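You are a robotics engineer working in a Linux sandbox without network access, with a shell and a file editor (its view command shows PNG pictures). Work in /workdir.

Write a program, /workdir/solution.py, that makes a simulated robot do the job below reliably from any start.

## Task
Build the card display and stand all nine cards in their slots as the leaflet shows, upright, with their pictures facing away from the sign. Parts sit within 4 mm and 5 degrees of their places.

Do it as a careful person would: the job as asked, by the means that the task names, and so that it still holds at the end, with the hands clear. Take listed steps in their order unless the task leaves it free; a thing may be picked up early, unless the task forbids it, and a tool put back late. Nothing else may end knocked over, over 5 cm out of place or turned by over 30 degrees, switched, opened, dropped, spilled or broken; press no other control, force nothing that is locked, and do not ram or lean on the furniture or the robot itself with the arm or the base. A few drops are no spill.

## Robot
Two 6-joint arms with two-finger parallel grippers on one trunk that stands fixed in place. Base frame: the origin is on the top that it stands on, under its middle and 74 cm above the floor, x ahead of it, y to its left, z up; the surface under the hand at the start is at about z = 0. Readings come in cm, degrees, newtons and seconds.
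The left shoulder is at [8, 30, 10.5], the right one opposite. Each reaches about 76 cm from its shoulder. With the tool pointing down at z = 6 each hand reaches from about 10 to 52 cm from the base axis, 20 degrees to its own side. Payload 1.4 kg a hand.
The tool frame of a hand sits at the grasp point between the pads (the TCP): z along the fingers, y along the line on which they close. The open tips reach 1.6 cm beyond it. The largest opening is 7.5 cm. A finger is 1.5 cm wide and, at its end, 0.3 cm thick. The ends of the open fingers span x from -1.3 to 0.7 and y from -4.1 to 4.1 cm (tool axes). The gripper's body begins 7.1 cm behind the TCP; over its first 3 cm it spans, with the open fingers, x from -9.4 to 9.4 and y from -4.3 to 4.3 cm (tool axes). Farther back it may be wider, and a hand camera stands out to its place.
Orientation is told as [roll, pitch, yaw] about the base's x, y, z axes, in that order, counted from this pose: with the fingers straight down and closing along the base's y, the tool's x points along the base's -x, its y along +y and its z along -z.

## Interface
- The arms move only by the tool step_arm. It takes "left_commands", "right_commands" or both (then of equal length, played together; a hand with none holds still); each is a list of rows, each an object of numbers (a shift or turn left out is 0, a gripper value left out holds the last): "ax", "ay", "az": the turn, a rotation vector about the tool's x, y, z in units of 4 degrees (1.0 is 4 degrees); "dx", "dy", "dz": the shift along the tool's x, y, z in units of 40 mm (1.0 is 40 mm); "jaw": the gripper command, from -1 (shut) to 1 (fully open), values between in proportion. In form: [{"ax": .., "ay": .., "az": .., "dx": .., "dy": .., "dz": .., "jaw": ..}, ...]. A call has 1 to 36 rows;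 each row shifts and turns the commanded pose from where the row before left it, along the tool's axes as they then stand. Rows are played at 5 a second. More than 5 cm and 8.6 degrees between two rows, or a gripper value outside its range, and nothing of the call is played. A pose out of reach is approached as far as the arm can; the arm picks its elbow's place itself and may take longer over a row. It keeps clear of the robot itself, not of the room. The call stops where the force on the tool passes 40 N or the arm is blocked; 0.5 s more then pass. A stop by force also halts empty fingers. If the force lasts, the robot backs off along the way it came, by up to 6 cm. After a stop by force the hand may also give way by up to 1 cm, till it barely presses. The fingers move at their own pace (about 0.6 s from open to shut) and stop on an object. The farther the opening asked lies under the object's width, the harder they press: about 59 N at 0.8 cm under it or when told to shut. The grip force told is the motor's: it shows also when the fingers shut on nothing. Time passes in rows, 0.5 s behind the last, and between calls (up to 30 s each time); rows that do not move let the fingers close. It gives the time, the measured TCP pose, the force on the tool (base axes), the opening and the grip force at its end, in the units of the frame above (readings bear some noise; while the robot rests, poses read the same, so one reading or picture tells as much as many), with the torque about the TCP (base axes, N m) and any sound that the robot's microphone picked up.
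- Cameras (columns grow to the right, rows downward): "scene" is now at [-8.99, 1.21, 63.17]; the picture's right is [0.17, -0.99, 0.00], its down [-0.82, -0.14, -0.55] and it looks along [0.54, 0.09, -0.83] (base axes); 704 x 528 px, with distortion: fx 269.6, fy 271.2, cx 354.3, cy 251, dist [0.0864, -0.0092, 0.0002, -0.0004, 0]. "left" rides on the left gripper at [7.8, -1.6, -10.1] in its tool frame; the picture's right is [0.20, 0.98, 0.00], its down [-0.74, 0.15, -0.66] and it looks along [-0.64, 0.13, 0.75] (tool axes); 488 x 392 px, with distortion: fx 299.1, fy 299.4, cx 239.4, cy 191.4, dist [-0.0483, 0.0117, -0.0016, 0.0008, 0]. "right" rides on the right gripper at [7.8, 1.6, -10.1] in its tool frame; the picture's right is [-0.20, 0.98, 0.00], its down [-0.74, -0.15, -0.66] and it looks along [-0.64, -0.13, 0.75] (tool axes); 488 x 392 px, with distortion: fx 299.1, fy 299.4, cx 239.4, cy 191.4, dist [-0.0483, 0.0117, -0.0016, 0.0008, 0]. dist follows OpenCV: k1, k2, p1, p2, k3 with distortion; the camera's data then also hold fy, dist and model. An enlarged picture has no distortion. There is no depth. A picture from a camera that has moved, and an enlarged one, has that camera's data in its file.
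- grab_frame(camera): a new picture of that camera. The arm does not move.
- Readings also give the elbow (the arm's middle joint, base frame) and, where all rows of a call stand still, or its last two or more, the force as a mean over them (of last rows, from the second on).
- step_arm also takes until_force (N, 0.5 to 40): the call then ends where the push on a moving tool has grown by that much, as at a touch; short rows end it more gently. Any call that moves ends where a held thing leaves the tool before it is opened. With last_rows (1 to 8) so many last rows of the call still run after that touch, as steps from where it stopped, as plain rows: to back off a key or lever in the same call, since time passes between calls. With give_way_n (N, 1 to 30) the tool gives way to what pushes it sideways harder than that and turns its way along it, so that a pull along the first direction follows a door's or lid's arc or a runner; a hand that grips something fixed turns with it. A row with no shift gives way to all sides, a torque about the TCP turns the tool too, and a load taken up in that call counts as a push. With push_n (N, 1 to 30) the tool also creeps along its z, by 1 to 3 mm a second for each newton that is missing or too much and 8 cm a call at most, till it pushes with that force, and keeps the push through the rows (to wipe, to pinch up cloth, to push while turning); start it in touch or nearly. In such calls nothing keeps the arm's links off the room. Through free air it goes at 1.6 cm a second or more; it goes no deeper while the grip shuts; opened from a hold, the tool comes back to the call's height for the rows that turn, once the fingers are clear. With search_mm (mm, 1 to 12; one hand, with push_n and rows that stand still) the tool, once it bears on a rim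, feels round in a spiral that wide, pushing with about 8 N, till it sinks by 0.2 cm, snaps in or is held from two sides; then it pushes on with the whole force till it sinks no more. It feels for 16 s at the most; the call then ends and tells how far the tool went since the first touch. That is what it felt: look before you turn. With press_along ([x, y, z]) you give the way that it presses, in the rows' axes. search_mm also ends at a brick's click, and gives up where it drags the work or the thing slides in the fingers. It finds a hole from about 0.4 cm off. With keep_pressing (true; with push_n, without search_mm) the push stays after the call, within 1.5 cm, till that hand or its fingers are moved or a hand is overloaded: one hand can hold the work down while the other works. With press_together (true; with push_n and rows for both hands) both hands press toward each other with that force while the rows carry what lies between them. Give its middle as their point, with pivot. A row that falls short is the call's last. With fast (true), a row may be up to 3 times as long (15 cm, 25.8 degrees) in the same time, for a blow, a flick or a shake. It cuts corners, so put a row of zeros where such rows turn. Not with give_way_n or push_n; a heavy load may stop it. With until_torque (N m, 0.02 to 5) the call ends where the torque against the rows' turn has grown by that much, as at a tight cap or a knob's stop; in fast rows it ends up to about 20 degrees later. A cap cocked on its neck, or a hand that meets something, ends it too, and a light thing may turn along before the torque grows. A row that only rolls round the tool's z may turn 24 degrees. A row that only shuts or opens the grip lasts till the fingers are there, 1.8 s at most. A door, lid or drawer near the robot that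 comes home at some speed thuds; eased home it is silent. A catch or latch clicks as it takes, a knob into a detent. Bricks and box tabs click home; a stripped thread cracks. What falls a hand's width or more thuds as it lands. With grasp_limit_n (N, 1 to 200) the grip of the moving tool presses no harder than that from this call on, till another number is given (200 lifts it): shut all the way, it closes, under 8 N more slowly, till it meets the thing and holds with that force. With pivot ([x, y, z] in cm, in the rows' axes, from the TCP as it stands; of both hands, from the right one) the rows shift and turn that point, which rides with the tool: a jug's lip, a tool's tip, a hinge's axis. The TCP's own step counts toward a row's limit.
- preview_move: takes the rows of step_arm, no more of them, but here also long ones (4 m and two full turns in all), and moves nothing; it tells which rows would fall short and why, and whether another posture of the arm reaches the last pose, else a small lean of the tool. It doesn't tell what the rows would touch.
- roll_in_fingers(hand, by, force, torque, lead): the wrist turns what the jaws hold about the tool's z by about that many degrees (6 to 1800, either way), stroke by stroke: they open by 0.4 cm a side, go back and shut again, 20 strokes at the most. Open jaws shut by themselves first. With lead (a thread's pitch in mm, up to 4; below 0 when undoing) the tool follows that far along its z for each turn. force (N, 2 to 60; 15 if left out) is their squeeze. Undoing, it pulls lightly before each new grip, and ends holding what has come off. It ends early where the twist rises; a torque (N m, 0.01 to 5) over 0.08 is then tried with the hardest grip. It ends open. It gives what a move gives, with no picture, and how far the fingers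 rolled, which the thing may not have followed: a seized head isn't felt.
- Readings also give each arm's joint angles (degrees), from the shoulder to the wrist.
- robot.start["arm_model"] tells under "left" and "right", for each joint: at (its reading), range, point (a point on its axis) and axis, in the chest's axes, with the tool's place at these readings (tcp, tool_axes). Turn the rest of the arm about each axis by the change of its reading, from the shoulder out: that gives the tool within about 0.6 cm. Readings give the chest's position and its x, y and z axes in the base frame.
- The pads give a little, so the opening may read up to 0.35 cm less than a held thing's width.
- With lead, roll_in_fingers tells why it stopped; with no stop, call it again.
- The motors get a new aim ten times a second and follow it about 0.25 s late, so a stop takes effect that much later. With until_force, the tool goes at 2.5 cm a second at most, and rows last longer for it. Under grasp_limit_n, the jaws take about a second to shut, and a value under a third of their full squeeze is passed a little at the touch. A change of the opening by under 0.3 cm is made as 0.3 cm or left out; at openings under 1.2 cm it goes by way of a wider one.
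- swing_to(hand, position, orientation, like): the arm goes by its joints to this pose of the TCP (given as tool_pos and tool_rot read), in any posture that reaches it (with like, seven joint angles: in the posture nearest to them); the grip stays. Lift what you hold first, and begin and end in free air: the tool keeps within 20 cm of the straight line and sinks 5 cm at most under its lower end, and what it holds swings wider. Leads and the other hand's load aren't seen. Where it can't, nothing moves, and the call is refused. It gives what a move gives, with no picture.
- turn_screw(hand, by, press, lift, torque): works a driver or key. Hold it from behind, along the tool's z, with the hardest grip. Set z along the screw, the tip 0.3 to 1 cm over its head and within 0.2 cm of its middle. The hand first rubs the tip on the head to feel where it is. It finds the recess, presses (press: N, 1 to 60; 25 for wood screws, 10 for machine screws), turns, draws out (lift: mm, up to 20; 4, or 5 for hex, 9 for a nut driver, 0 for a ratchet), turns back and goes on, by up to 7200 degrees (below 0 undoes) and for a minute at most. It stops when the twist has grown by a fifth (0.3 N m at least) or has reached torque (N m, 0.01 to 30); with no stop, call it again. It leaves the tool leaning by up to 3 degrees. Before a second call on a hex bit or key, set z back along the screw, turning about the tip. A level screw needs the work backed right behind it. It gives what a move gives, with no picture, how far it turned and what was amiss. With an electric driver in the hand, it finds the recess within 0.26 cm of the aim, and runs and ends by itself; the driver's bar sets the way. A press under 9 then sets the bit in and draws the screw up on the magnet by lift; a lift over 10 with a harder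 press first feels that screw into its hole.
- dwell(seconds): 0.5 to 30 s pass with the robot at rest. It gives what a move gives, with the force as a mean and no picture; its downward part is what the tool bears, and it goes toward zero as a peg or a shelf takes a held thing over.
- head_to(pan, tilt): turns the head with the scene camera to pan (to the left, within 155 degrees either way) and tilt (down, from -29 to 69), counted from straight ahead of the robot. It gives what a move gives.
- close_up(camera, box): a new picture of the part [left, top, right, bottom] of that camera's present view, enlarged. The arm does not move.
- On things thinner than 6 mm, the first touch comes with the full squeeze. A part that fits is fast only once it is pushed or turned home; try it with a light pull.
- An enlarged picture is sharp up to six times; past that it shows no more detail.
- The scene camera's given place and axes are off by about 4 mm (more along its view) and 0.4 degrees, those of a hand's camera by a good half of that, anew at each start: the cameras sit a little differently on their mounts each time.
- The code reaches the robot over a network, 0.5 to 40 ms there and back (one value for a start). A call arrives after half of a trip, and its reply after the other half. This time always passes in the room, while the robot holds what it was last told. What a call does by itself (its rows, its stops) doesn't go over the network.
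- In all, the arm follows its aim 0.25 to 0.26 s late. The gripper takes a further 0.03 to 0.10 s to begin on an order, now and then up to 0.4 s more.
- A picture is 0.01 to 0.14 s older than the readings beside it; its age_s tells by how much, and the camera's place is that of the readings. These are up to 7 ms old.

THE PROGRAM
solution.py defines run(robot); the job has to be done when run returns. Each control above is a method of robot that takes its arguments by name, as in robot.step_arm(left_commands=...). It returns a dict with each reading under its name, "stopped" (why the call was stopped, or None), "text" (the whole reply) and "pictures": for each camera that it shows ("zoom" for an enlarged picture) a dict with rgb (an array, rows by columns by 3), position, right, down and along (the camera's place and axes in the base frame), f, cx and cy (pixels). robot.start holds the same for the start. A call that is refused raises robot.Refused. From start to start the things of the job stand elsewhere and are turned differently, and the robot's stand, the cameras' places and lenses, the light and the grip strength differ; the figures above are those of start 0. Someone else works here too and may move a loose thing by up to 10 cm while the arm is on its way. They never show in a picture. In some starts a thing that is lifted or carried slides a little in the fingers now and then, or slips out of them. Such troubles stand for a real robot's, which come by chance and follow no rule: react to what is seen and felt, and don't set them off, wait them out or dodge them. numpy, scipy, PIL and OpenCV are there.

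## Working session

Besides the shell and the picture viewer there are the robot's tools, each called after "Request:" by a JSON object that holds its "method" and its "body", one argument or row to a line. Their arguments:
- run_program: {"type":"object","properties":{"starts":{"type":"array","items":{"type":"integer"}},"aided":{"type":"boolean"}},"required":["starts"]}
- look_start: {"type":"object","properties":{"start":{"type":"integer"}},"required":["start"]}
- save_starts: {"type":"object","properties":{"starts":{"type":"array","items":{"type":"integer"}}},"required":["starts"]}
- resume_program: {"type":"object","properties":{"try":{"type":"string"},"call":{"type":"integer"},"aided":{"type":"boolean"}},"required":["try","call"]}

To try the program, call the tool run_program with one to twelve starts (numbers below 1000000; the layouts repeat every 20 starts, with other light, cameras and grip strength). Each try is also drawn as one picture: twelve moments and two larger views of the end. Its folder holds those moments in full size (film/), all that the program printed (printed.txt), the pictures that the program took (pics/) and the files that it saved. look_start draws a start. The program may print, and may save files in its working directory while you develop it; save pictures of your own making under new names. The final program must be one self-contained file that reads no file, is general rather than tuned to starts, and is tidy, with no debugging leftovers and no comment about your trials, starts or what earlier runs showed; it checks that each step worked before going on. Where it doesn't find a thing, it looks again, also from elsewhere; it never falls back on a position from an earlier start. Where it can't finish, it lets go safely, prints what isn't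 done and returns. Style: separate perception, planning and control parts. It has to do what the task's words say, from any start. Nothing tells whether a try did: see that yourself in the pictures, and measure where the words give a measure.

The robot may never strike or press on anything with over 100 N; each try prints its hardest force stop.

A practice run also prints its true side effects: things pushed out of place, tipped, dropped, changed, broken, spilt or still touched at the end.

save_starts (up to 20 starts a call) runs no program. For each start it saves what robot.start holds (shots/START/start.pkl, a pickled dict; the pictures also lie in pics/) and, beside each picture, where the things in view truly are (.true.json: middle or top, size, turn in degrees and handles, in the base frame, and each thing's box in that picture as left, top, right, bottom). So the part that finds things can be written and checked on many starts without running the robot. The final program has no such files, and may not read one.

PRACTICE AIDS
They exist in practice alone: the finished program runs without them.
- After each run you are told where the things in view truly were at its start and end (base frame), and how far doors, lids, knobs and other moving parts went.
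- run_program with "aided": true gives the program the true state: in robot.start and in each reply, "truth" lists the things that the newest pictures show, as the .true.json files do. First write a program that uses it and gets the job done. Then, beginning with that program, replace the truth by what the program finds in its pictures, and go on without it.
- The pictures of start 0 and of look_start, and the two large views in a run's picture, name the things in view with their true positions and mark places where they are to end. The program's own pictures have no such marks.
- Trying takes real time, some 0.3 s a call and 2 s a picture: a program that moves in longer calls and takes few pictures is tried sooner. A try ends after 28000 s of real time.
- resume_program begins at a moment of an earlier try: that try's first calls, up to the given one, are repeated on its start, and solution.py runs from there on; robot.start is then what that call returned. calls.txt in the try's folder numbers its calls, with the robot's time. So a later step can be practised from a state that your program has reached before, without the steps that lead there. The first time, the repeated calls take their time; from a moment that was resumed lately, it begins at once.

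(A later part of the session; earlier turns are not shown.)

```bash
cd /workdir; cat src/30_kinematics.py; sed -n 1,330p src/40_perception.py
```

```text
# ======================================================================================
# Kinematics
# ======================================================================================

TOOL_DOWN = np.diag([-1.0, 1.0, -1.0])
MOVING_JOINTS = [0, 1, 3, 4, 5, 6]
SQUARE = np.array([0.0, 0.0, 90.0, 0.0, 90.0, 0.0])   # upper arm upright, tool level
OPEN = 7.5


def read_pose(position, angles):
    result = pose(position)
    result[:3, :3] = Rotation.from_euler("xyz", angles, degrees=True).as_matrix() @ TOOL_DOWN
    return result


def pose_angles(p):
    return Rotation.from_matrix(p[:3, :3] @ TOOL_DOWN).as_euler("xyz", degrees=True)


class Chain:
    """An arm's links and joints. All methods take stacks."""

    def __init__(self, start, hand):
        model, chest = start["arm_model"][hand], np.array(start["chest position"])
        at = np.array(model["at"])[MOVING_JOINTS]
        self.low, self.high = np.array(model["range"])[MOVING_JOINTS].T
        self.low, self.high = self.low + 0.6, self.high - 0.6
        moved, points, axes = np.eye(4), [], []
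        for point, axis, change in zip(np.array(model["point"])[MOVING_JOINTS] + chest,
                                       unit(np.array(model["axis"])[MOVING_JOINTS]), SQUARE - at):
            points.append(transform(moved, point[None])[0])
            axes.append(moved[:3, :3] @ axis)
            moved = moved @ pose(point) @ pose(turn=axis * change * DEG) @ pose(-point)
        tcp = transform(moved, (model["tcp"] + chest)[None])[0]
        wrist = np.array([points[4][0], points[4][1], points[5][2]])
        self.signs = np.sign([axes[0][2], axes[1][1], axes[2][1], axes[3][1], axes[4][2], axes[5][0]])
        self.foot = np.array([points[0][0], points[0][1], points[1][2]])
        self.shoulder = points[1][0] - points[0][0]
        self.upper_arm = points[2][2] - points[1][2]
        ahead, _, up = points[3] - points[2]
        self.forearm, self.forearm_rise = np.hypot(ahead, up), np.arctan2(up, ahead)
        self.low[2] = self.forearm_rise / DEG + 4
        self.wrist_link = wrist[0] - points[3][0]
        self.tool_ahead, self.tool_below = tcp[0] - wrist[0], wrist[2] - tcp[2]

    def links(self, joints):
        """Frames of the shoulder, elbow, wrist and tool, and the joints' points and axes."""
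        a = np.moveaxis((np.asarray(joints, float) - SQUARE) * self.signs * DEG, -1, 0)[..., None]
        out, side = np.cos(a[0]) * X + np.sin(a[0]) * Y, np.cos(a[0]) * Y - np.sin(a[0]) * X
        pitches = np.cumsum(a[1:4], 0)
        ahead, up = np.cos(pitches) * out - np.sin(pitches) * Z, np.sin(pitches) * out + np.cos(pitches) * Z
        shoulder = self.foot + self.shoulder * out
        elbow = shoulder + self.upper_arm * up[0]
        pitch = elbow + self.forearm * (np.cos(self.forearm_rise) * ahead[1] + np.sin(self.forearm_rise) * up[1])
        wrist = pitch + self.wrist_link * ahead[2]
        z = np.cos(a[4]) * ahead[2] + np.sin(a[4]) * side
        x = -np.cos(a[5]) * up[2] - np.sin(a[5]) * np.cross(z, up[2])
        frames = [from_axes(ahead[k], side, up[k], origin) for k, origin in enumerate((shoulder, elbow, pitch))]
        frames.append(from_axes(x, np.cross(z, x), z, wrist + self.tool_ahead * z + self.tool_below * x))
        points = np.stack(np.broadcast_arrays(self.foot, shoulder, elbow, pitch, wrist, wrist), -2)
        axes = np.stack(np.broadcast_arrays(Z, side, side, side, up[2], z), -2) * self.signs[:, None]
        return frames, points, axes

    def tool(self, joints):
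        return self.links(joints)[0][-1]

    def solve(self, tool):
        """Joint angles for a tool pose, elbow up; stretched where it is out of reach."""
        x, z = tool[..., :3, 0], tool[..., :3, 2]
        wrist = tool[..., :3, 3] - self.tool_ahead * z - self.tool_below * x - self.foot
        out = unit(wrist * [1, 1, 0])
        side = np.cross(Z, out)
        sideways = np.sum(z * side, -1)
        ahead = unit(z - sideways[..., None] * side)
        up = np.cross(ahead, side)
        pitch = np.arctan2(-ahead[..., 2], np.sum(ahead * out, -1))
        roll = np.arctan2(-np.sum(x * np.cross(z, up), -1), -np.sum(x * up, -1))
        reach = wrist - self.wrist_link * ahead
        r, h = np.sum(reach * out, -1) - self.shoulder, reach[..., 2]
        cosine = (r * r + h * h - self.upper_arm ** 2 - self.forearm ** 2) / (2 * self.upper_arm * self.forearm)
        bend = np.arccos(np.clip(cosine, -1, 1))
        lean = np.arctan2(r, h) - np.arctan2(self.forearm * np.sin(bend), self.upper_arm + self.forearm * np.cos(bend))
        elbow = bend + self.forearm_rise - np.pi / 2
        angles = [np.arctan2(out[..., 1], out[..., 0]), lean, elbow, pitch - lean - elbow,
                  np.arcsin(np.clip(sideways, -1, 1)), roll]
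        return np.stack(angles, -1) / DEG * self.signs + SQUARE

    def rates(self, joints):
        """The tool's (turn, shift) in the world for one degree of each joint."""
        frames, points, axes = self.links(joints)
        shifts = np.cross(axes, frames[-1][..., None, :3, 3] - points)
        return np.swapaxes(np.concatenate([axes, shifts], -1), -1, -2) * DEG


def balls(a, b, count, radius):
    return np.c_[line(a, b, count), np.full(count, radius)]


FINGER_TIP, FINGER_ROOT = 1.6, -6.6
FINGER_OUTLINE = [(FINGER_TIP, 0.7, -0.7), (0.0, 0.8, -1.8), (-2.0, 0.9, -3.5), (-4.0, 1.0, -5.6),
                  (-5.4, 1.1, -7.8), (FINGER_ROOT, 1.2, -9.4)]       # z, and x of both edges


def finger_thickness(z):
    return np.interp(z, [FINGER_ROOT, FINGER_TIP], [2.4, 0.3])


def finger_balls(opening):
    rows = []
    heights, fronts, backs = np.array(FINGER_OUTLINE[::-1]).T
    for z in (1.4, 0.7, 0.0, -0.9, -1.9, -3.0, -4.3, -5.8):
        radius = finger_thickness(z) / 2 + 0.05
        front, back = np.interp(z, heights, fronts) - radius, np.interp(z, heights, backs) + radius
        for y in (-opening / 2 - radius, opening / 2 + radius):
            rows.append(balls((front, y, z), (back, y, z), 2 + int((front - back) / 1.9), radius))
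    for y in (-opening / 2 - 0.9, opening / 2 + 0.9):
        rows.append(balls((-8.8, y, -7.4), (-7.0, y, -7.6), 2, 1.1))
    return np.vstack(rows)


def link_balls(camera_side):
    """Balls that cover the upper arm, the forearm, the wrist and the gripper's body."""
    camera = (8.8, 1.9 * camera_side, -11.2)
    gripper = [balls((0.2, y, -8.1), (-8.5, y, -8.1), 6, 1.2) for y in (-3.2, 0, 3.2)]
    gripper += [balls((-4.4, 0, -11.5), (-4.4, 0, -18), 3, 3.3), balls((-8.3, 0, -10.6), (-8.3, 0, -10.6), 1, 2.0),
                balls((0, 0.5 * camera_side, -12.5), camera, 5, 0.8), balls(camera, camera, 1, 1.8)]
    return [balls((0, 0, 5), (0, 0, 26.4), 6, 4.2),
            np.vstack([balls((0, 0, 0), (1, 0, 4), 2, 5.0), balls((6, 0, 6), (24.5, 0, 6), 6, 3.9)]),
            np.vstack([balls((0, 0, 0), (2, 0, 3), 2, 4.3), balls((7, 0, 5.5), (7, 0, 7.5), 2, 4.2)]),
            np.vstack(gripper)]


# ======================================================================================
# Perception
# ======================================================================================

def spread(tilt, yaw, across, up):
    """Standard deviations of a pose: degrees about x and y, and z; cm along x and y, and z."""
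    return np.array([tilt * DEG, tilt * DEG, yaw * DEG, across, across, up])


class Frame:
    """A pose relative to a parent, with six unknowns in the filter."""

    def __init__(self, world, name, parent, local, shape=None):
        self.name, self.parent, self.local, self.shape = name, parent, local, shape
        self.known = True
        self.depth = 0.0        # how deep a part stands in what holds it
        self.width = 0.0        # how thick it is where it was last gripped
        self.unknowns = slice(6 * len(world.frames), 6 * len(world.frames) + 6)
        world.frames.append(self)

    def pose(self):
        return self.parent.pose() @ self.local if self.parent else self.local

    def twists(self):
        """The world twist that each unknown gives to this frame."""
        return adjoint(self.pose())

    def nudge(self, change):
        self.local = self.local @ pose(change[3:], change[:3])

    def lineage(self):
        return [self] + (self.parent.lineage() if self.parent else [])


class Joints(Frame):
    """Six errors of an arm's joint readings. Several of these add up in one arm."""

    def __init__(self, world, name, parent, arm):
        super().__init__(world, name, parent, np.zeros(6))
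        self.arm = arm

    def pose(self):
        return self.arm.true_tool(self.arm.joints)

    def twists(self):
        _, points, axes = self.arm.chain.links(self.arm.joints)
        return adjoint(self.arm.stand()) @ np.vstack([axes.T, np.cross(points, axes).T]) * DEG

    def nudge(self, change):
        self.local = self.local + change


class ArmModel:
    """Where an arm truly is, given its readings.

    These err by an angle in each joint and by a shift, such that they are about right at the start.
    The mount's position holds that shift, and its turn how far the arm leans on its foot.
    """

    def __init__(self, world, start, hand):
        self.world, self.hand, self.chain = world, hand, Chain(start, hand)
        self.read, self.opening = read_pose(start[hand + "_tool_pos"], start[hand + "_tool_rot"]), OPEN
        self.given_camera = inverse(self.read) @ camera_pose(start["pictures"][hand])
        self.lens, self.balance = Lens(start["pictures"][hand]), np.ones(3)
        self.links = link_balls(np.sign(self.given_camera[1, 3]))
        self.mount = world.add(hand + " mount", None, pose(self.chain.foot), spread(0.6, 0.01, 3.0, 2.0))
        self.zeros = Joints(world, hand + " zeros", self.mount, self)
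        self.tool = Joints(world, hand + " play", self.zeros, self)
        world.doubt(self.zeros, np.array([0.3, 0.5, 0.5, 3.5, 2.0, 3.0]))
        world.narrow(adjoint(inverse(self.read))[3:] @ world.twists(self.tool) / 0.2)
        world.doubt(self.tool, JOINT_PLAY)
        self.camera = world.add(hand + " camera", self.tool, self.given_camera, spread(0.2, 0.2, 0.17, 0.3))

    def posture(self, read):
        """The true joint angles at which the tool's pose reads so."""
        return self.chain.solve(shifted(read, self.mount.local[:3, 3] - self.chain.foot)) + self.zeros.local + self.tool.local

    def reading(self, joints):
        return shifted(self.chain.tool(joints - self.zeros.local - self.tool.local), self.chain.foot - self.mount.local[:3, 3])

    @property
    def joints(self):
        return self.posture(self.read)

    def stand(self):
        result = self.mount.local.copy()
        result[:3, 3] = self.chain.foot - result[:3, :3] @ self.chain.foot
        return result

    def true_tool(self, joints):
        return self.stand() @ self.chain.tool(joints)

    def solve(self, tool):
        return self.chain.solve(inverse(self.stand()) @ tool)

    def slack(self, joints):
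        """Degrees left to the nearest limit. The joints have limits, and so have their readings."""
        read = self.chain.solve(self.reading(joints))
        return np.minimum.reduce([joints - TRUE_LOW, TRUE_HIGH - joints, read - self.chain.low, self.chain.high - read]).min(-1)

    def held(self):
        return next((frame for frame in self.world.frames if frame.shape and frame.parent is self.tool), None)

    def load(self):
        """Points on what the arm carries, in its tool's frame."""
        part = self.held()
        return transform(part.local, part.shape.skin) if part else None

    def moved_to(self, read):
        """The part of the error that changes with posture is forgotten as the arm moves on."""
        way = np.abs(self.posture(read) - self.joints).max()
        self.read = read
        if way > 0.15:
            keep = 0.97 * np.exp(-way / 30)
            self.tool.local = self.tool.local * keep
            self.world.fade(self.tool, keep, JOINT_PLAY)

    def balls(self, joints, opening):
        """Balls (x, y, z, radius) in the world that cover the arm; the fingers' come last."""
        frames = self.chain.links(joints)[0]
        parts = self.links + [finger_balls(opening)]
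        centres = np.concatenate([transform(self.stand() @ frame, part[:, :3])
                                  for frame, part in zip(frames + frames[-1:], parts)], -2)
        return centres, np.concatenate(parts)[:, 3]

    def finger_planes(self):
        """The fingers and the plate behind them as convex solids in the tool frame."""
        solids = []
        for side in (-1, 1):
            corners = [(x, side * (self.opening / 2 + out), z) for z, *edges in FINGER_OUTLINE[::5]
                       for x in edges for out in (0, finger_thickness(z))]
            solids.append(np.unique(ConvexHull(corners).equations.round(6), axis=0))
        plate = [(x, y, z) for x in (-9.6, 1.5) for y in (-7, 7) for z in (-10, -6.4)]
        return solids + [np.unique(ConvexHull(plate).equations.round(6), axis=0)]


# The arms turn only over the table in front, keep their elbows about over their feet, and are never quite stretched.
TRUE_LOW, TRUE_HIGH = np.array([-40, -32, 26.5, -89.5, 1, -119]), np.array([105, 118, 175, 89.5, 179, 119])
JOINT_PLAY = np.array([0.06, 0.08, 0.1, 0.12, 0.12, 0.15])
MOST_FRAMES = 32


class World:
    """All frames, and one covariance over their unknowns."""

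    def __init__(self, start):
        self.frames = []
        self.covariance = np.zeros((6 * MOST_FRAMES, 6 * MOST_FRAMES))
        self.arms = {hand: ArmModel(self, start, hand) for hand in ("left", "right")}

    def add(self, name, parent, local, deviations, shape=None):
        frame = Frame(self, name, parent, local, shape)
        self.doubt(frame, deviations)
        return frame

    def things(self):
        return [frame for frame in self.frames if frame.shape and all(member.known for member in frame.lineage())]

    def tools(self):
        return [arm.tool for arm in self.arms.values()]

    def roots(self):
        """The things that stand on the table or are held."""
        return [thing for thing in self.things() if not (thing.parent and thing.parent.shape)]

    def family(self, root):
        return [frame for frame in self.frames if frame.shape and frame.known | (frame is root) and root in frame.lineage()]

    def doubt(self, frame, deviations):
        """Forget what was learnt about a frame."""
        self.fade(frame, 0.0, deviations)

    def fade(self, frame, keep, deviations):
        self.covariance[frame.unknowns] *= keep
        self.covariance[:, frame.unknowns] *= keep
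        self.loosen(frame, deviations * np.sqrt(1 - keep * keep))

    def loosen(self, frame, deviations, about=np.eye(4)):
        """Allow for a motion that was not seen, along and about the axes of a pose within the frame."""
        modes = adjoint(about) * deviations
        self.covariance[frame.unknowns, frame.unknowns] += modes @ modes.T

    def narrow(self, rows):
        """Take it as known that these errors are about zero, to within one."""
        cross = self.covariance @ rows.T
        self.covariance -= cross @ np.linalg.solve(np.eye(len(rows)) + rows @ cross, cross.T)

    def attach(self, frame, parent, local, deviations):
        frame.parent, frame.local = parent, local
        self.doubt(frame, deviations)

    def relabel(self, frame, turn):
        """Give a symmetric thing's frame another of its equal poses."""
        frame.local, change = frame.local @ turn, adjoint(inverse(turn))
        self.covariance[frame.unknowns] = change @ self.covariance[frame.unknowns]
        self.covariance[:, frame.unknowns] = self.covariance[:, frame.unknowns] @ change.T

    def twists(self, frame):
        result = np.zeros((6, len(self.covariance)))
        for member in frame.lineage():
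            result[:, member.unknowns] = member.twists()
        return result

    def errors(self, frame, reference, where, tolerances):
        """Rows that turn the unknowns into a frame's error relative to another, at a pose and in tolerances."""
        return adjoint(inverse(where)) @ (self.twists(frame) - self.twists(reference)) / tolerances[:, None]

    def doubt_of(self, errors):
        """The standard deviation of these errors in the worst direction."""
        return np.sqrt(np.linalg.eigvalsh(errors @ self.covariance @ errors.T)[-1])

    def snapshot(self):
        return [frame.local for frame in self.frames], self.covariance.copy()

    def restore(self, snapshot, change=None):
        for frame, local in zip(self.frames, snapshot[0]):
            frame.local = local
            if change is not None:
                frame.nudge(change[frame.unknowns])
        self.covariance = snapshot[1].copy()

    def boxes(self, things):
        """The things' boxes, as world poses and half sizes."""
        return (np.concatenate([thing.pose() @ thing.shape.boxes for thing in things] + [np.zeros((0, 4, 4))]),
                np.concatenate([thing.shape.halves for thing in things] + [np.zeros((0, 3))]))


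def camera_pose(picture):
    result = from_axes(*(np.array(picture[key], float) for key in ("right", "down", "along", "position")))
    return pose(result[:3, 3], turn_of(result))


class Lens:
    def __init__(self, picture):
        self.focal = np.array([picture["f"], picture.get("fy", picture["f"])])
        self.centre = np.array([picture["cx"], picture["cy"]])
        self.distortion = np.array(picture.get("dist", np.zeros(5)))
        self.size = np.array(picture["rgb"].shape[1::-1])

    def project(self, points):
        """Pixels of points in the camera's frame; far outside for those behind it."""
        depth = points[..., 2:]
        flat = np.where(depth > 1, points[..., :2] / np.maximum(depth, 1), 9.0)
        k1, k2, p1, p2, _ = self.distortion
        x, y = flat[..., 0], flat[..., 1]
        r2 = np.minimum(x * x + y * y, 2.0)
        gain = 1 + r2 * (k1 + r2 * k2)
        bent = np.stack([x * gain + 2 * p1 * x * y + p2 * (r2 + 2 * x * x),
                         y * gain + 2 * p2 * x * y + p1 * (r2 + 2 * y * y)], -1)
        return self.centre + self.focal * bent

    def inside(self, pixels, border=3):
        return np.all((pixels > border) & (pixels < self.size - 1 - border), -1)


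def chroma(rgb):
    """Colour apart from brightness."""
    rgb = np.asarray(rgb, np.float32) + 8
    total = rgb.sum(-1)
    return np.stack([(rgb[..., 0] - rgb[..., 1]) / total, (rgb[..., 1] - rgb[..., 2]) / total], -1)


def likeness(rgb, paints):
    """From 0 to 1: how much these colours look like the paints with these numbers."""
    wanted = np.array(list(COLOURS.values()), np.float32)[paints]
    reference = chroma(wanted)
    tolerance = 0.035 + 0.22 * np.linalg.norm(reference, axis=-1)
    off = np.linalg.norm(chroma(rgb) - reference, axis=-1) / tolerance
    brighter = np.log((rgb.sum(-1) + 24) / (wanted.sum(-1) + 24))
    return np.exp(-0.5 * (off ** 2 + (np.maximum(np.abs(brighter + 0.1) - 0.5, 0) / 0.25) ** 2))


SHARPEST, MOST_ZOOM = 0.033, 6.0       # the shapes are not exact enough for fewer cm to a pixel


class Sight(Lens):
    """What a hand camera would show of these points, enlarged as far as they allow."""

    def __init__(self, arm, points=None):
        lens, self.camera, self.box = arm.lens, arm.camera, None
        self.focal, self.centre, self.distortion, self.size = lens.focal, lens.centre, lens.distortion, lens.size
        if points is None:
            return
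        seen = transform(inverse(arm.camera.pose()), points)
        pixels = np.clip(lens.project(seen), 0, lens.size - 1)
        zoom = min((lens.size / (np.ptp(pixels, axis=0) * 1.15 + 16)).min(), MOST_ZOOM,
                   seen[:, 2].mean() / lens.focal[0] / SHARPEST)
        if zoom > 1.2:
            half = lens.size / zoom / 2
            middle = np.clip((pixels.min(0) + pixels.max(0)) / 2, half, lens.size - half)
            self.box = [int(edge) for edge in np.r_[middle - half, middle + half]]
            self.focal, self.centre = lens.focal * zoom, (lens.centre - self.box[:2]) * zoom


class View(Lens):
    """One picture of a hand camera."""

    def __init__(self, world, arm, picture):
        super().__init__(picture)
        self.camera = arm.camera
        self.rgb = cv2.GaussianBlur(picture["rgb"].astype(np.float32), (0, 0), 0.7) * np.float32(arm.balance)
        pixels = np.stack(np.meshgrid(*(np.arange(4, size + 8, 8) for size in self.size), indexing="ij"), -1)
        rays = np.c_[(pixels.reshape(-1, 2) - self.centre) / self.focal, np.ones(pixels.size // 2)]
        self.rays, self.cells = rays, pixels.shape[:2]
        self.blocked = hidden_by_arms(world, self.camera, transform(self.camera.pose(), 40 * rays)).reshape(self.cells)

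    def covered_by(self, world, things):
        camera, (poses, halves) = self.camera.pose(), world.boxes(things)
        far = transform(camera, 200 * self.rays)
        return hidden_by_boxes(camera[:3, 3], far, poses, halves + 0.3).any(1).reshape(self.cells)

    def shows(self, pixels, covered=False):
        cells = (np.clip(pixels, 0, self.size - 1) / 8).astype(int)
        return self.inside(pixels) & ~(self.blocked | covered)[cells[..., 0], cells[..., 1]]

    def colours(self, pixels):
        if not pixels.size:
            return np.zeros(pixels.shape[:-1] + (3,), np.float32)
        pixels = np.clip(pixels, -9, 2000).astype(np.float32)
        return cv2.remap(self.rgb, pixels[..., 0], pixels[..., 1], cv2.INTER_LINEAR, borderMode=cv2.BORDER_REPLICATE)


def hidden_by_boxes(eye, points, poses, halves):
    """For each point and box: does the box lie between the eye and the point?"""
    to_box = inverse(poses)
    origin, way = transform(to_box, eye[None]), (points - eye) @ np.swapaxes(to_box[:, :3, :3], 1, 2)
    way = np.where(np.abs(way) < 1e-9, 1e-9, way)
    a, b = (-halves[:, None] - origin) / way, (halves[:, None] - origin) / way
    near, far = np.minimum(a, b).max(-1), np.maximum(a, b).min(-1)
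```

```bash
cd /workdir; sed -n 331,640p src/40_perception.py
```

```text
    return ((near < far) & (near < 1) & (far > 0)).T


def hidden_by_planes(eye, points, planes, margin):
    height, rate = planes[:, :3] @ eye + planes[:, 3] - margin, (points - eye) @ planes[:, :3].T
    crossing = -height / np.where(np.abs(rate) < 1e-9, 1e-9, rate)
    near, far = np.where(rate < 0, crossing, 0).max(1), np.where(rate >= 0, crossing, 1).min(1)
    return near < np.minimum(far, 1)


def hidden_by_balls(eye, points, centres, radii):
    way = points - eye
    length = np.linalg.norm(way, axis=1, keepdims=True)
    along = np.clip(way / length @ (centres - eye).T, 0, length)
    across = np.sum((centres - eye) ** 2, 1) - 2 * along * (way / length @ (centres - eye).T) + along ** 2
    return (across < radii ** 2).any(1)


def hidden_by_arms(world, camera, points):
    eye, hidden = camera.pose()[:3, 3], np.zeros(len(points), bool)
    for arm in world.arms.values():
        to_tool = inverse(arm.tool.pose())
        for planes in arm.finger_planes()[:3 if camera is arm.camera else 2]:
            hidden |= hidden_by_planes(transform(to_tool, eye[None])[0], transform(to_tool, points), planes, 0.2)
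        centres, radii = arm.balls(arm.joints, arm.opening)
        count = 6 + 8 + 4 if camera is arm.camera else sum(map(len, arm.links))
        hidden |= hidden_by_balls(eye, points, centres[:count], radii[:count] + 0.2)
    return hidden


def outline_edges(shape, eye):
    """The edges of a shape, and the outlines of its round pieces as seen from the eye."""
    edges = [shape.edges]
    for x, y, bottom, top, radius, top_radius in shape.tubes:
        towards = (eye - (x, y, 0)) * (1, 1, 0)
        share = min(radius / np.linalg.norm(towards), 0.9)
        for side in (-1, 1):
            out = share * unit(towards) + side * np.sqrt(1 - share ** 2) * np.cross(Z, unit(towards))
            a, b = (x, y, bottom) + radius * out, (x, y, top) + top_radius * out
            edges.append(np.r_[a, b, unit(out + 0.05 * unit(towards)), unit(out - 0.05 * unit(towards)),
                               PAINTS.index(shape.paint), -1, 1][None])
    return np.vstack(edges)


class Samples:
    """Points on the edges that a view should show, each with a direction across its edge.

    That direction points into the part along an outline, and to the brighter face along a
    crease or the rim of a hole (signed). Pixels, rates and weights are filled in by place().
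    """

    def __init__(self, world, view, things, spacing):
        self.view, self.things = view, things
        camera = view.camera.pose()
        rows = [self.on_thing(thing, camera, spacing) for thing in things]
        self.owner = np.repeat(np.arange(len(things)), [len(row) for row in rows])
        self.rows = np.vstack(rows)
        self.place(world)
        keep = view.inside(self.pixels) & ~hidden_by_arms(world, view.camera, self.points)
        blockers = world.things()
        poses, halves = world.boxes(blockers)
        box_owner = np.repeat(np.arange(len(blockers)), [len(b.shape.boxes) for b in blockers])
        owner = np.array([blockers.index(thing) for thing in things])[self.owner[keep]]
        own = owner[:, None] == box_owner
        nearer = self.points[keep] + 0.3 * unit(camera[:3, 3] - self.points[keep])
        keep[keep] = ~((hidden_by_boxes(camera[:3, 3], self.lifted[keep], poses, halves) & own)
                       | (hidden_by_boxes(camera[:3, 3], nearer, poses, halves + 0.06) & ~own)).any(1)
        self.rows, self.owner = self.rows[keep], self.owner[keep]
        self.paint, self.signed, self.weight = self.rows[:, 12].astype(int), self.rows[:, 13] > 0, self.rows[:, 14]
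        self.place(world)

    def on_thing(self, thing, camera, spacing):
        to_camera = inverse(camera) @ thing.pose()
        eye = inverse(to_camera)[:3, 3]
        edges = outline_edges(thing.shape, eye)
        edges = edges[edges[:, 14] > 0]
        depth = np.maximum(transform(to_camera, (edges[:, :3] + edges[:, 3:6]) / 2)[:, 2], 6)
        sight = unit(eye - (edges[:, :3] + edges[:, 3:6]) / 2)
        pixels = np.linalg.norm(np.cross(edges[:, 3:6] - edges[:, :3], sight), axis=1) * self.view.focal[0] / depth
        counts = np.where(pixels > 3, np.ceil(pixels / np.maximum(spacing, np.sqrt(pixels) / 2)), 0).astype(int)
        share = np.concatenate([(np.arange(count) + 0.5) / count for count in counts] + [[]])
        edges = np.repeat(edges, counts, 0)
        a, b, face, other, paint, hole, weight = np.split(edges, [3, 6, 9, 12, 13, 14], 1)
        points = a + share[:, None] * (b - a)
        sight = unit(eye - points)
        facing, other_facing = (np.sum(sight * f, 1, keepdims=True) for f in (face, other))
        crease = (np.minimum(facing, other_facing) > 0.05) & (hole == 0)
        up = thing.pose()[2, :3]
        brighter = (face - other) @ up[:, None]
        signed = (crease & (np.abs(brighter) > 0.6)) | (hole == 1)
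        shaded = np.where((brighter > 0) | (hole > 0), other, face)
        inward = np.where(crease | (hole > 0), -shaded, -unit(face + other))
        weight = weight * np.where(crease & ~signed, 0.3, 1.0)
        seen = np.where(hole > 0, facing > 0.15, np.maximum(facing, other_facing) > 0)[:, 0]
        lift = np.where(hole > 0, 0.02 * face, np.where(hole < 0, 0.14, 0.02) * (face + other))
        return np.c_[points, unit(b - a), inward, lift, paint, signed, weight][seen]

    def place(self, world):
        """Where the samples fall in the picture, and how the unknowns shift them across their edges."""
        poses = np.array([thing.pose() for thing in self.things])[self.owner]
        self.points, along, inward, lift = (np.einsum("nij,nj->ni", poses[:, :3, :3], self.rows[:, k:k + 3])
                                            for k in (0, 3, 6, 9))
        self.points += poses[:, :3, 3]
        self.lifted = self.points + lift
        to_camera = inverse(self.view.camera.pose())
        self.pixels = self.view.project(transform(to_camera, self.points))
        slopes = np.stack([self.view.project(transform(to_camera, self.points + 0.01 * axis)) - self.pixels
                           for axis in (X, Y, Z)], -1) / 0.01
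        self.along = unit(np.einsum("nij,nj->ni", slopes, along))
        across = self.along[:, ::-1] * (1, -1)
        self.across = across * np.where(np.einsum("ni,nij,nj->n", across, slopes, inward) < 0, -1, 1)[:, None]
        gradient = np.einsum("ni,nij->nj", self.across, slopes)
        self.per_twist = np.c_[np.cross(self.points, gradient), gradient]

    def rates(self, world):
        camera = world.twists(self.view.camera)
        result = np.zeros((len(self.rows), camera.shape[1]))
        for number, thing in enumerate(self.things):
            result[self.owner == number] = self.per_twist[self.owner == number] @ (world.twists(thing) - camera)
        return result

    def profiles(self, reach, step):
        """Offsets across the edges, the contrast there, and how much it looks like the edge sought."""
        extra = round(2 / step)
        offsets = np.arange(-round(reach / step) - extra, round(reach / step) + extra + 1) * step
        track = self.pixels[:, None] + offsets[:, None] * self.across[:, None]
        colours = sum(self.view.colours(track + k * self.along[:, None]) for k in (-1.2, 0, 1.2)) / 3
        half = extra // 2
        inner, outer = colours[:, extra + half:-extra + half], colours[:, extra - half:-extra - half]
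        change = inner - outer
        contrast = np.where(self.signed[:, None], change.mean(-1), np.sqrt((change ** 2).mean(-1)))
        level = np.sqrt((inner + outer).mean(-1) / 2 + 20)
        match = likeness(colours[:, 2 * extra:], self.paint[:, None])
        strength = np.tanh(np.maximum(contrast, 0) / (1.3 * level)) * (0.3 + 0.7 * match)
        return offsets[extra:-extra], contrast, strength * self.view.inside(track[:, extra:-extra], 1)

    def candidates(self, reach):
        """For each sample the edges nearby, to a fraction of a pixel, and their strengths."""
        offsets, contrast, strength = self.profiles(reach, 0.5)
        before, here, after = contrast[:, :-2], contrast[:, 1:-1], contrast[:, 2:]
        peak = (here > before) & (here >= after)
        fraction = 0.5 * (before - after) / np.minimum(before - 2 * here + after, -1e-6)
        return offsets[1:-1] + 0.5 * np.where(peak, fraction, 0), np.where(peak, strength[:, 1:-1], 0)


def search_modes(samples, rates, state, reach, random):
    """Try many states, in ever closer rounds, for the one that lays the samples on edges."""
    offsets, _, strength = samples.profiles(reach, 1.0)
    chosen = random.permutation(len(rates))[:260]
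    rates, strength, weight = rates[chosen], strength[chosen], samples.weight[chosen]
    rows, best = np.arange(len(chosen)), np.zeros((1, rates.shape[1]))
    for width, blur in ((0.45, 0.16), (0.25, 0.1), (0.12, 0.06), (0.06, 0.03), (0.03, 0.0), (0.015, 0.0)):
        blur = max(1.0, blur * reach)
        cone = -0.5 * np.abs(np.arange(-int(2 * blur), int(2 * blur) + 1)) / blur
        field = np.maximum(ndimage.grey_dilation(strength, structure=0.7 * cone[None]), 0) - 0.5 * strength.mean()
        scatter = np.linalg.inv(np.eye(rates.shape[1]) / 2 + rates.T @ rates / len(rates) / (width * reach) ** 2)
        tries = np.repeat(best, 2400 // len(best), 0)
        steps = random.standard_normal(tries.shape) * random.uniform(0.15, 0.8, (len(tries), 1))
        tries = np.vstack([best, tries + steps @ np.linalg.cholesky(scatter).T])
        columns = np.clip(np.rint(tries @ rates.T - offsets[0]), 0, len(offsets) - 1).astype(int)
        score = field[rows, columns] @ weight / weight.sum() - 0.004 * np.sum((tries + state) ** 2, 1)
        best = tries[np.argsort(-score)[:12]]
    return best[0]


EDGE_BIAS = 0.3        # light and blur make things look this many pixels fatter or thinner


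def refine_modes(samples, rates, state, tolerances):
    """Robust least squares on the nearest edges. Gives the step and the information gained."""
    offsets, strength = samples.candidates(2 + 2 * tolerances[0])
    rows, step = np.arange(len(rates)), np.zeros(rates.shape[1])
    trust = samples.weight * min(1.0, 70 / samples.weight.sum()) / 0.35 ** 2
    for tolerance in np.repeat(tolerances, 2):
        misses = offsets - (rates @ step)[:, None]
        merit = strength / (1 + (misses / tolerance) ** 2) ** 2
        nearest = merit.argmax(1)
        weight = trust * merit[rows, nearest]
        apart = rates - weight @ rates / (weight.sum() + 1 / EDGE_BIAS ** 2)
        information = apart.T @ (rates * weight[:, None])
        step += np.linalg.solve(information + np.eye(len(step)),
                                apart.T @ (weight * misses[rows, nearest]) - state - step)
    return step, information


class Fit:
    """How well each thing's edges were found in a view."""

    def __init__(self, samples, surprise):
        offsets, strength = samples.candidates(2.0)
        found = np.minimum((strength * (np.abs(offsets) < 1.0)).max(1, initial=0) / 0.5, 1)
        sure = samples.weight * (samples.weight > 0.4)
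        self.total, self.overall = sure.sum(), (sure * found).sum() / max(sure.sum(), 1e-6)
        self.good = self.total >= 12 and self.overall > 0.55 and surprise < 6
        self.matches = {}
        for number, thing in enumerate(samples.things):
            weights = sure * ((samples.owner == number) | (thing.parent not in samples.things))
            if weights.sum() >= 12:
                self.matches[thing] = self.good * (weights @ found) / weights.sum()


def fit_view(world, view, things, seed=0):
    """Correct the world by the edges of these things in a view; leave it alone if they aren't found."""
    random, before = np.random.default_rng(seed), world.snapshot()
    samples = Samples(world, view, things, 5.0)
    if len(samples.rows) < 12:
        return Fit(samples, 0.0)
    values, vectors = np.linalg.eigh(world.covariance)
    root = vectors * np.sqrt(np.maximum(values, 0))
    _, sizes, modes = np.linalg.svd(samples.rates(world) @ root / np.sqrt(len(samples.rows)), full_matrices=False)
    modes = root @ modes[:max(1, np.sum(sizes > 0.01))].T
    state, reach = np.zeros(modes.shape[1]), min(3.5 * np.linalg.norm(sizes), 45.0)
    while reach > 2.5:
        state += search_modes(samples, samples.rates(world) @ modes, state, reach + 2, random)
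        world.restore(before, modes @ state)
        samples, reach = Samples(world, view, things, 5.0), reach / 3 if reach > 14 else 0
        if len(samples.rows) < 12:
            world.restore(before)
            return Fit(samples, 0.0)
    for tolerances in ((2.5, 1.6), (1.2, 0.8)):
        step, information = refine_modes(samples, samples.rates(world) @ modes, state, tolerances)
        state += step
        world.restore(before, modes @ state)
        samples.place(world)
    fit = Fit(samples, np.sqrt(max(state @ state - len(state), 0)))
    if fit.good:
        world.covariance -= modes @ (np.eye(len(state)) - np.linalg.inv(np.eye(len(state)) + information)) @ modes.T
    else:
        world.restore(before)
    return fit



SEARCH_X, SEARCH_Y = np.arange(-10.0, 105.0), np.arange(-80.0, 60.0)


def colour_search(world, view, root, things, count):
    """Where on the table the colours in a view suggest these things, kept as they are about their root."""
    to_camera, to_root = inverse(view.camera.pose()), inverse(root.pose())
    spots = np.vstack([np.c_[transform(to_root @ thing.pose(), thing.shape.spots[:, :3]), thing.shape.spots[:, 3:]]
                       for thing in things])
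    spots[:, 2] = np.round(spots[:, 2])
    cells = np.stack(np.meshgrid(SEARCH_X, SEARCH_Y, indexing="ij"), -1).reshape(-1, 2)
    others = [thing for thing in world.things() if thing not in things]
    covered = {paint: view.covered_by(world, [thing for thing in others
                                              if likeness(np.array(COLOURS[thing.shape.paint]), int(paint)) > 0.03])
               for paint in np.unique(spots[:, 3])}
    maps = {}
    for height, paint in np.unique(spots[:, 2:4], axis=0):
        pixels = view.project(transform(to_camera, np.c_[cells, np.full(len(cells), height)]))
        shown = view.shows(pixels, covered[paint])
        match = np.zeros(len(cells), np.float32)
        match[shown] = likeness(view.colours(pixels[None, shown])[0], int(paint)) - 0.3
        match = cv2.dilate(match.reshape(len(SEARCH_X), -1), np.ones((2, 2))) if height > 5 else match
        maps[height, paint] = np.pad(match.reshape(len(SEARCH_X), -1), 40)
    yaws = np.arange(0, 360, 5) * DEG
    scores = np.zeros((len(yaws), len(SEARCH_X), len(SEARCH_Y)), np.float32)
    for score, yaw in zip(scores, yaws):
        steps = np.rint(transform(pose(turn=yaw * Z), spots[:, :3])[:, :2]).astype(int) + 40
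        for (i, j), (height, paint, weight) in zip(steps, spots[:, 2:]):
            score += weight * maps[height, paint][i:i + len(SEARCH_X), j:j + len(SEARCH_Y)]
    scores = ndimage.gaussian_filter(scores, 0.6, mode="wrap") / (0.7 * np.maximum(spots[:, 4], 0).sum())
    peaks = np.argwhere((scores == ndimage.maximum_filter(scores, (7, 5, 5), mode="wrap")) & (scores > 0.12))
    peaks = peaks[np.argsort(-scores[tuple(peaks.T)])[:count]]
    return [(pose((SEARCH_X[i], SEARCH_Y[j], root.pose()[2, 3]), yaws[k] * Z), scores[k, i, j]) for k, i, j in peaks]


def best_fit(world, view, thing, guesses, deviations, least=0.6):
    """Try a thing at each of these local poses, and keep the one that fits the view best, if any does."""
    before, things = world.snapshot(), world.family(thing)
    best, best_state, best_merit = None, before, 0.0
    for guess in guesses:
        thing.local = guess
        world.loosen(thing, deviations)
        fit = fit_view(world, view, things)
        merit = fit.total * (fit.overall - 0.45)
        if fit.good and fit.total > 40 and fit.overall > least and merit > best_merit:
            best, best_state, best_merit = fit, world.snapshot(), merit
        world.restore(before)
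    world.restore(best_state)
    return best


def locate(world, view, thing, count=4):
    """Look for a thing that may be anywhere on the table. Gives its fit, if it is found."""
    guesses = colour_search(world, view, thing, world.family(thing), count)
    before, parent, known = world.snapshot(), thing.parent, thing.known
    thing.known = True
    world.attach(thing, None, thing.pose(), np.zeros(6))
    fit = best_fit(world, view, thing, [guess for guess, score in guesses if score > 0.6 * guesses[0][1]],
                   spread(0.7 if thing.name == "leaflet" else 0.03, 3.5, 1.2, 0.03))
    if fit and fit.total > 60:
        return fit
    thing.parent, thing.known = parent, known
    world.restore(before)
    return None
```

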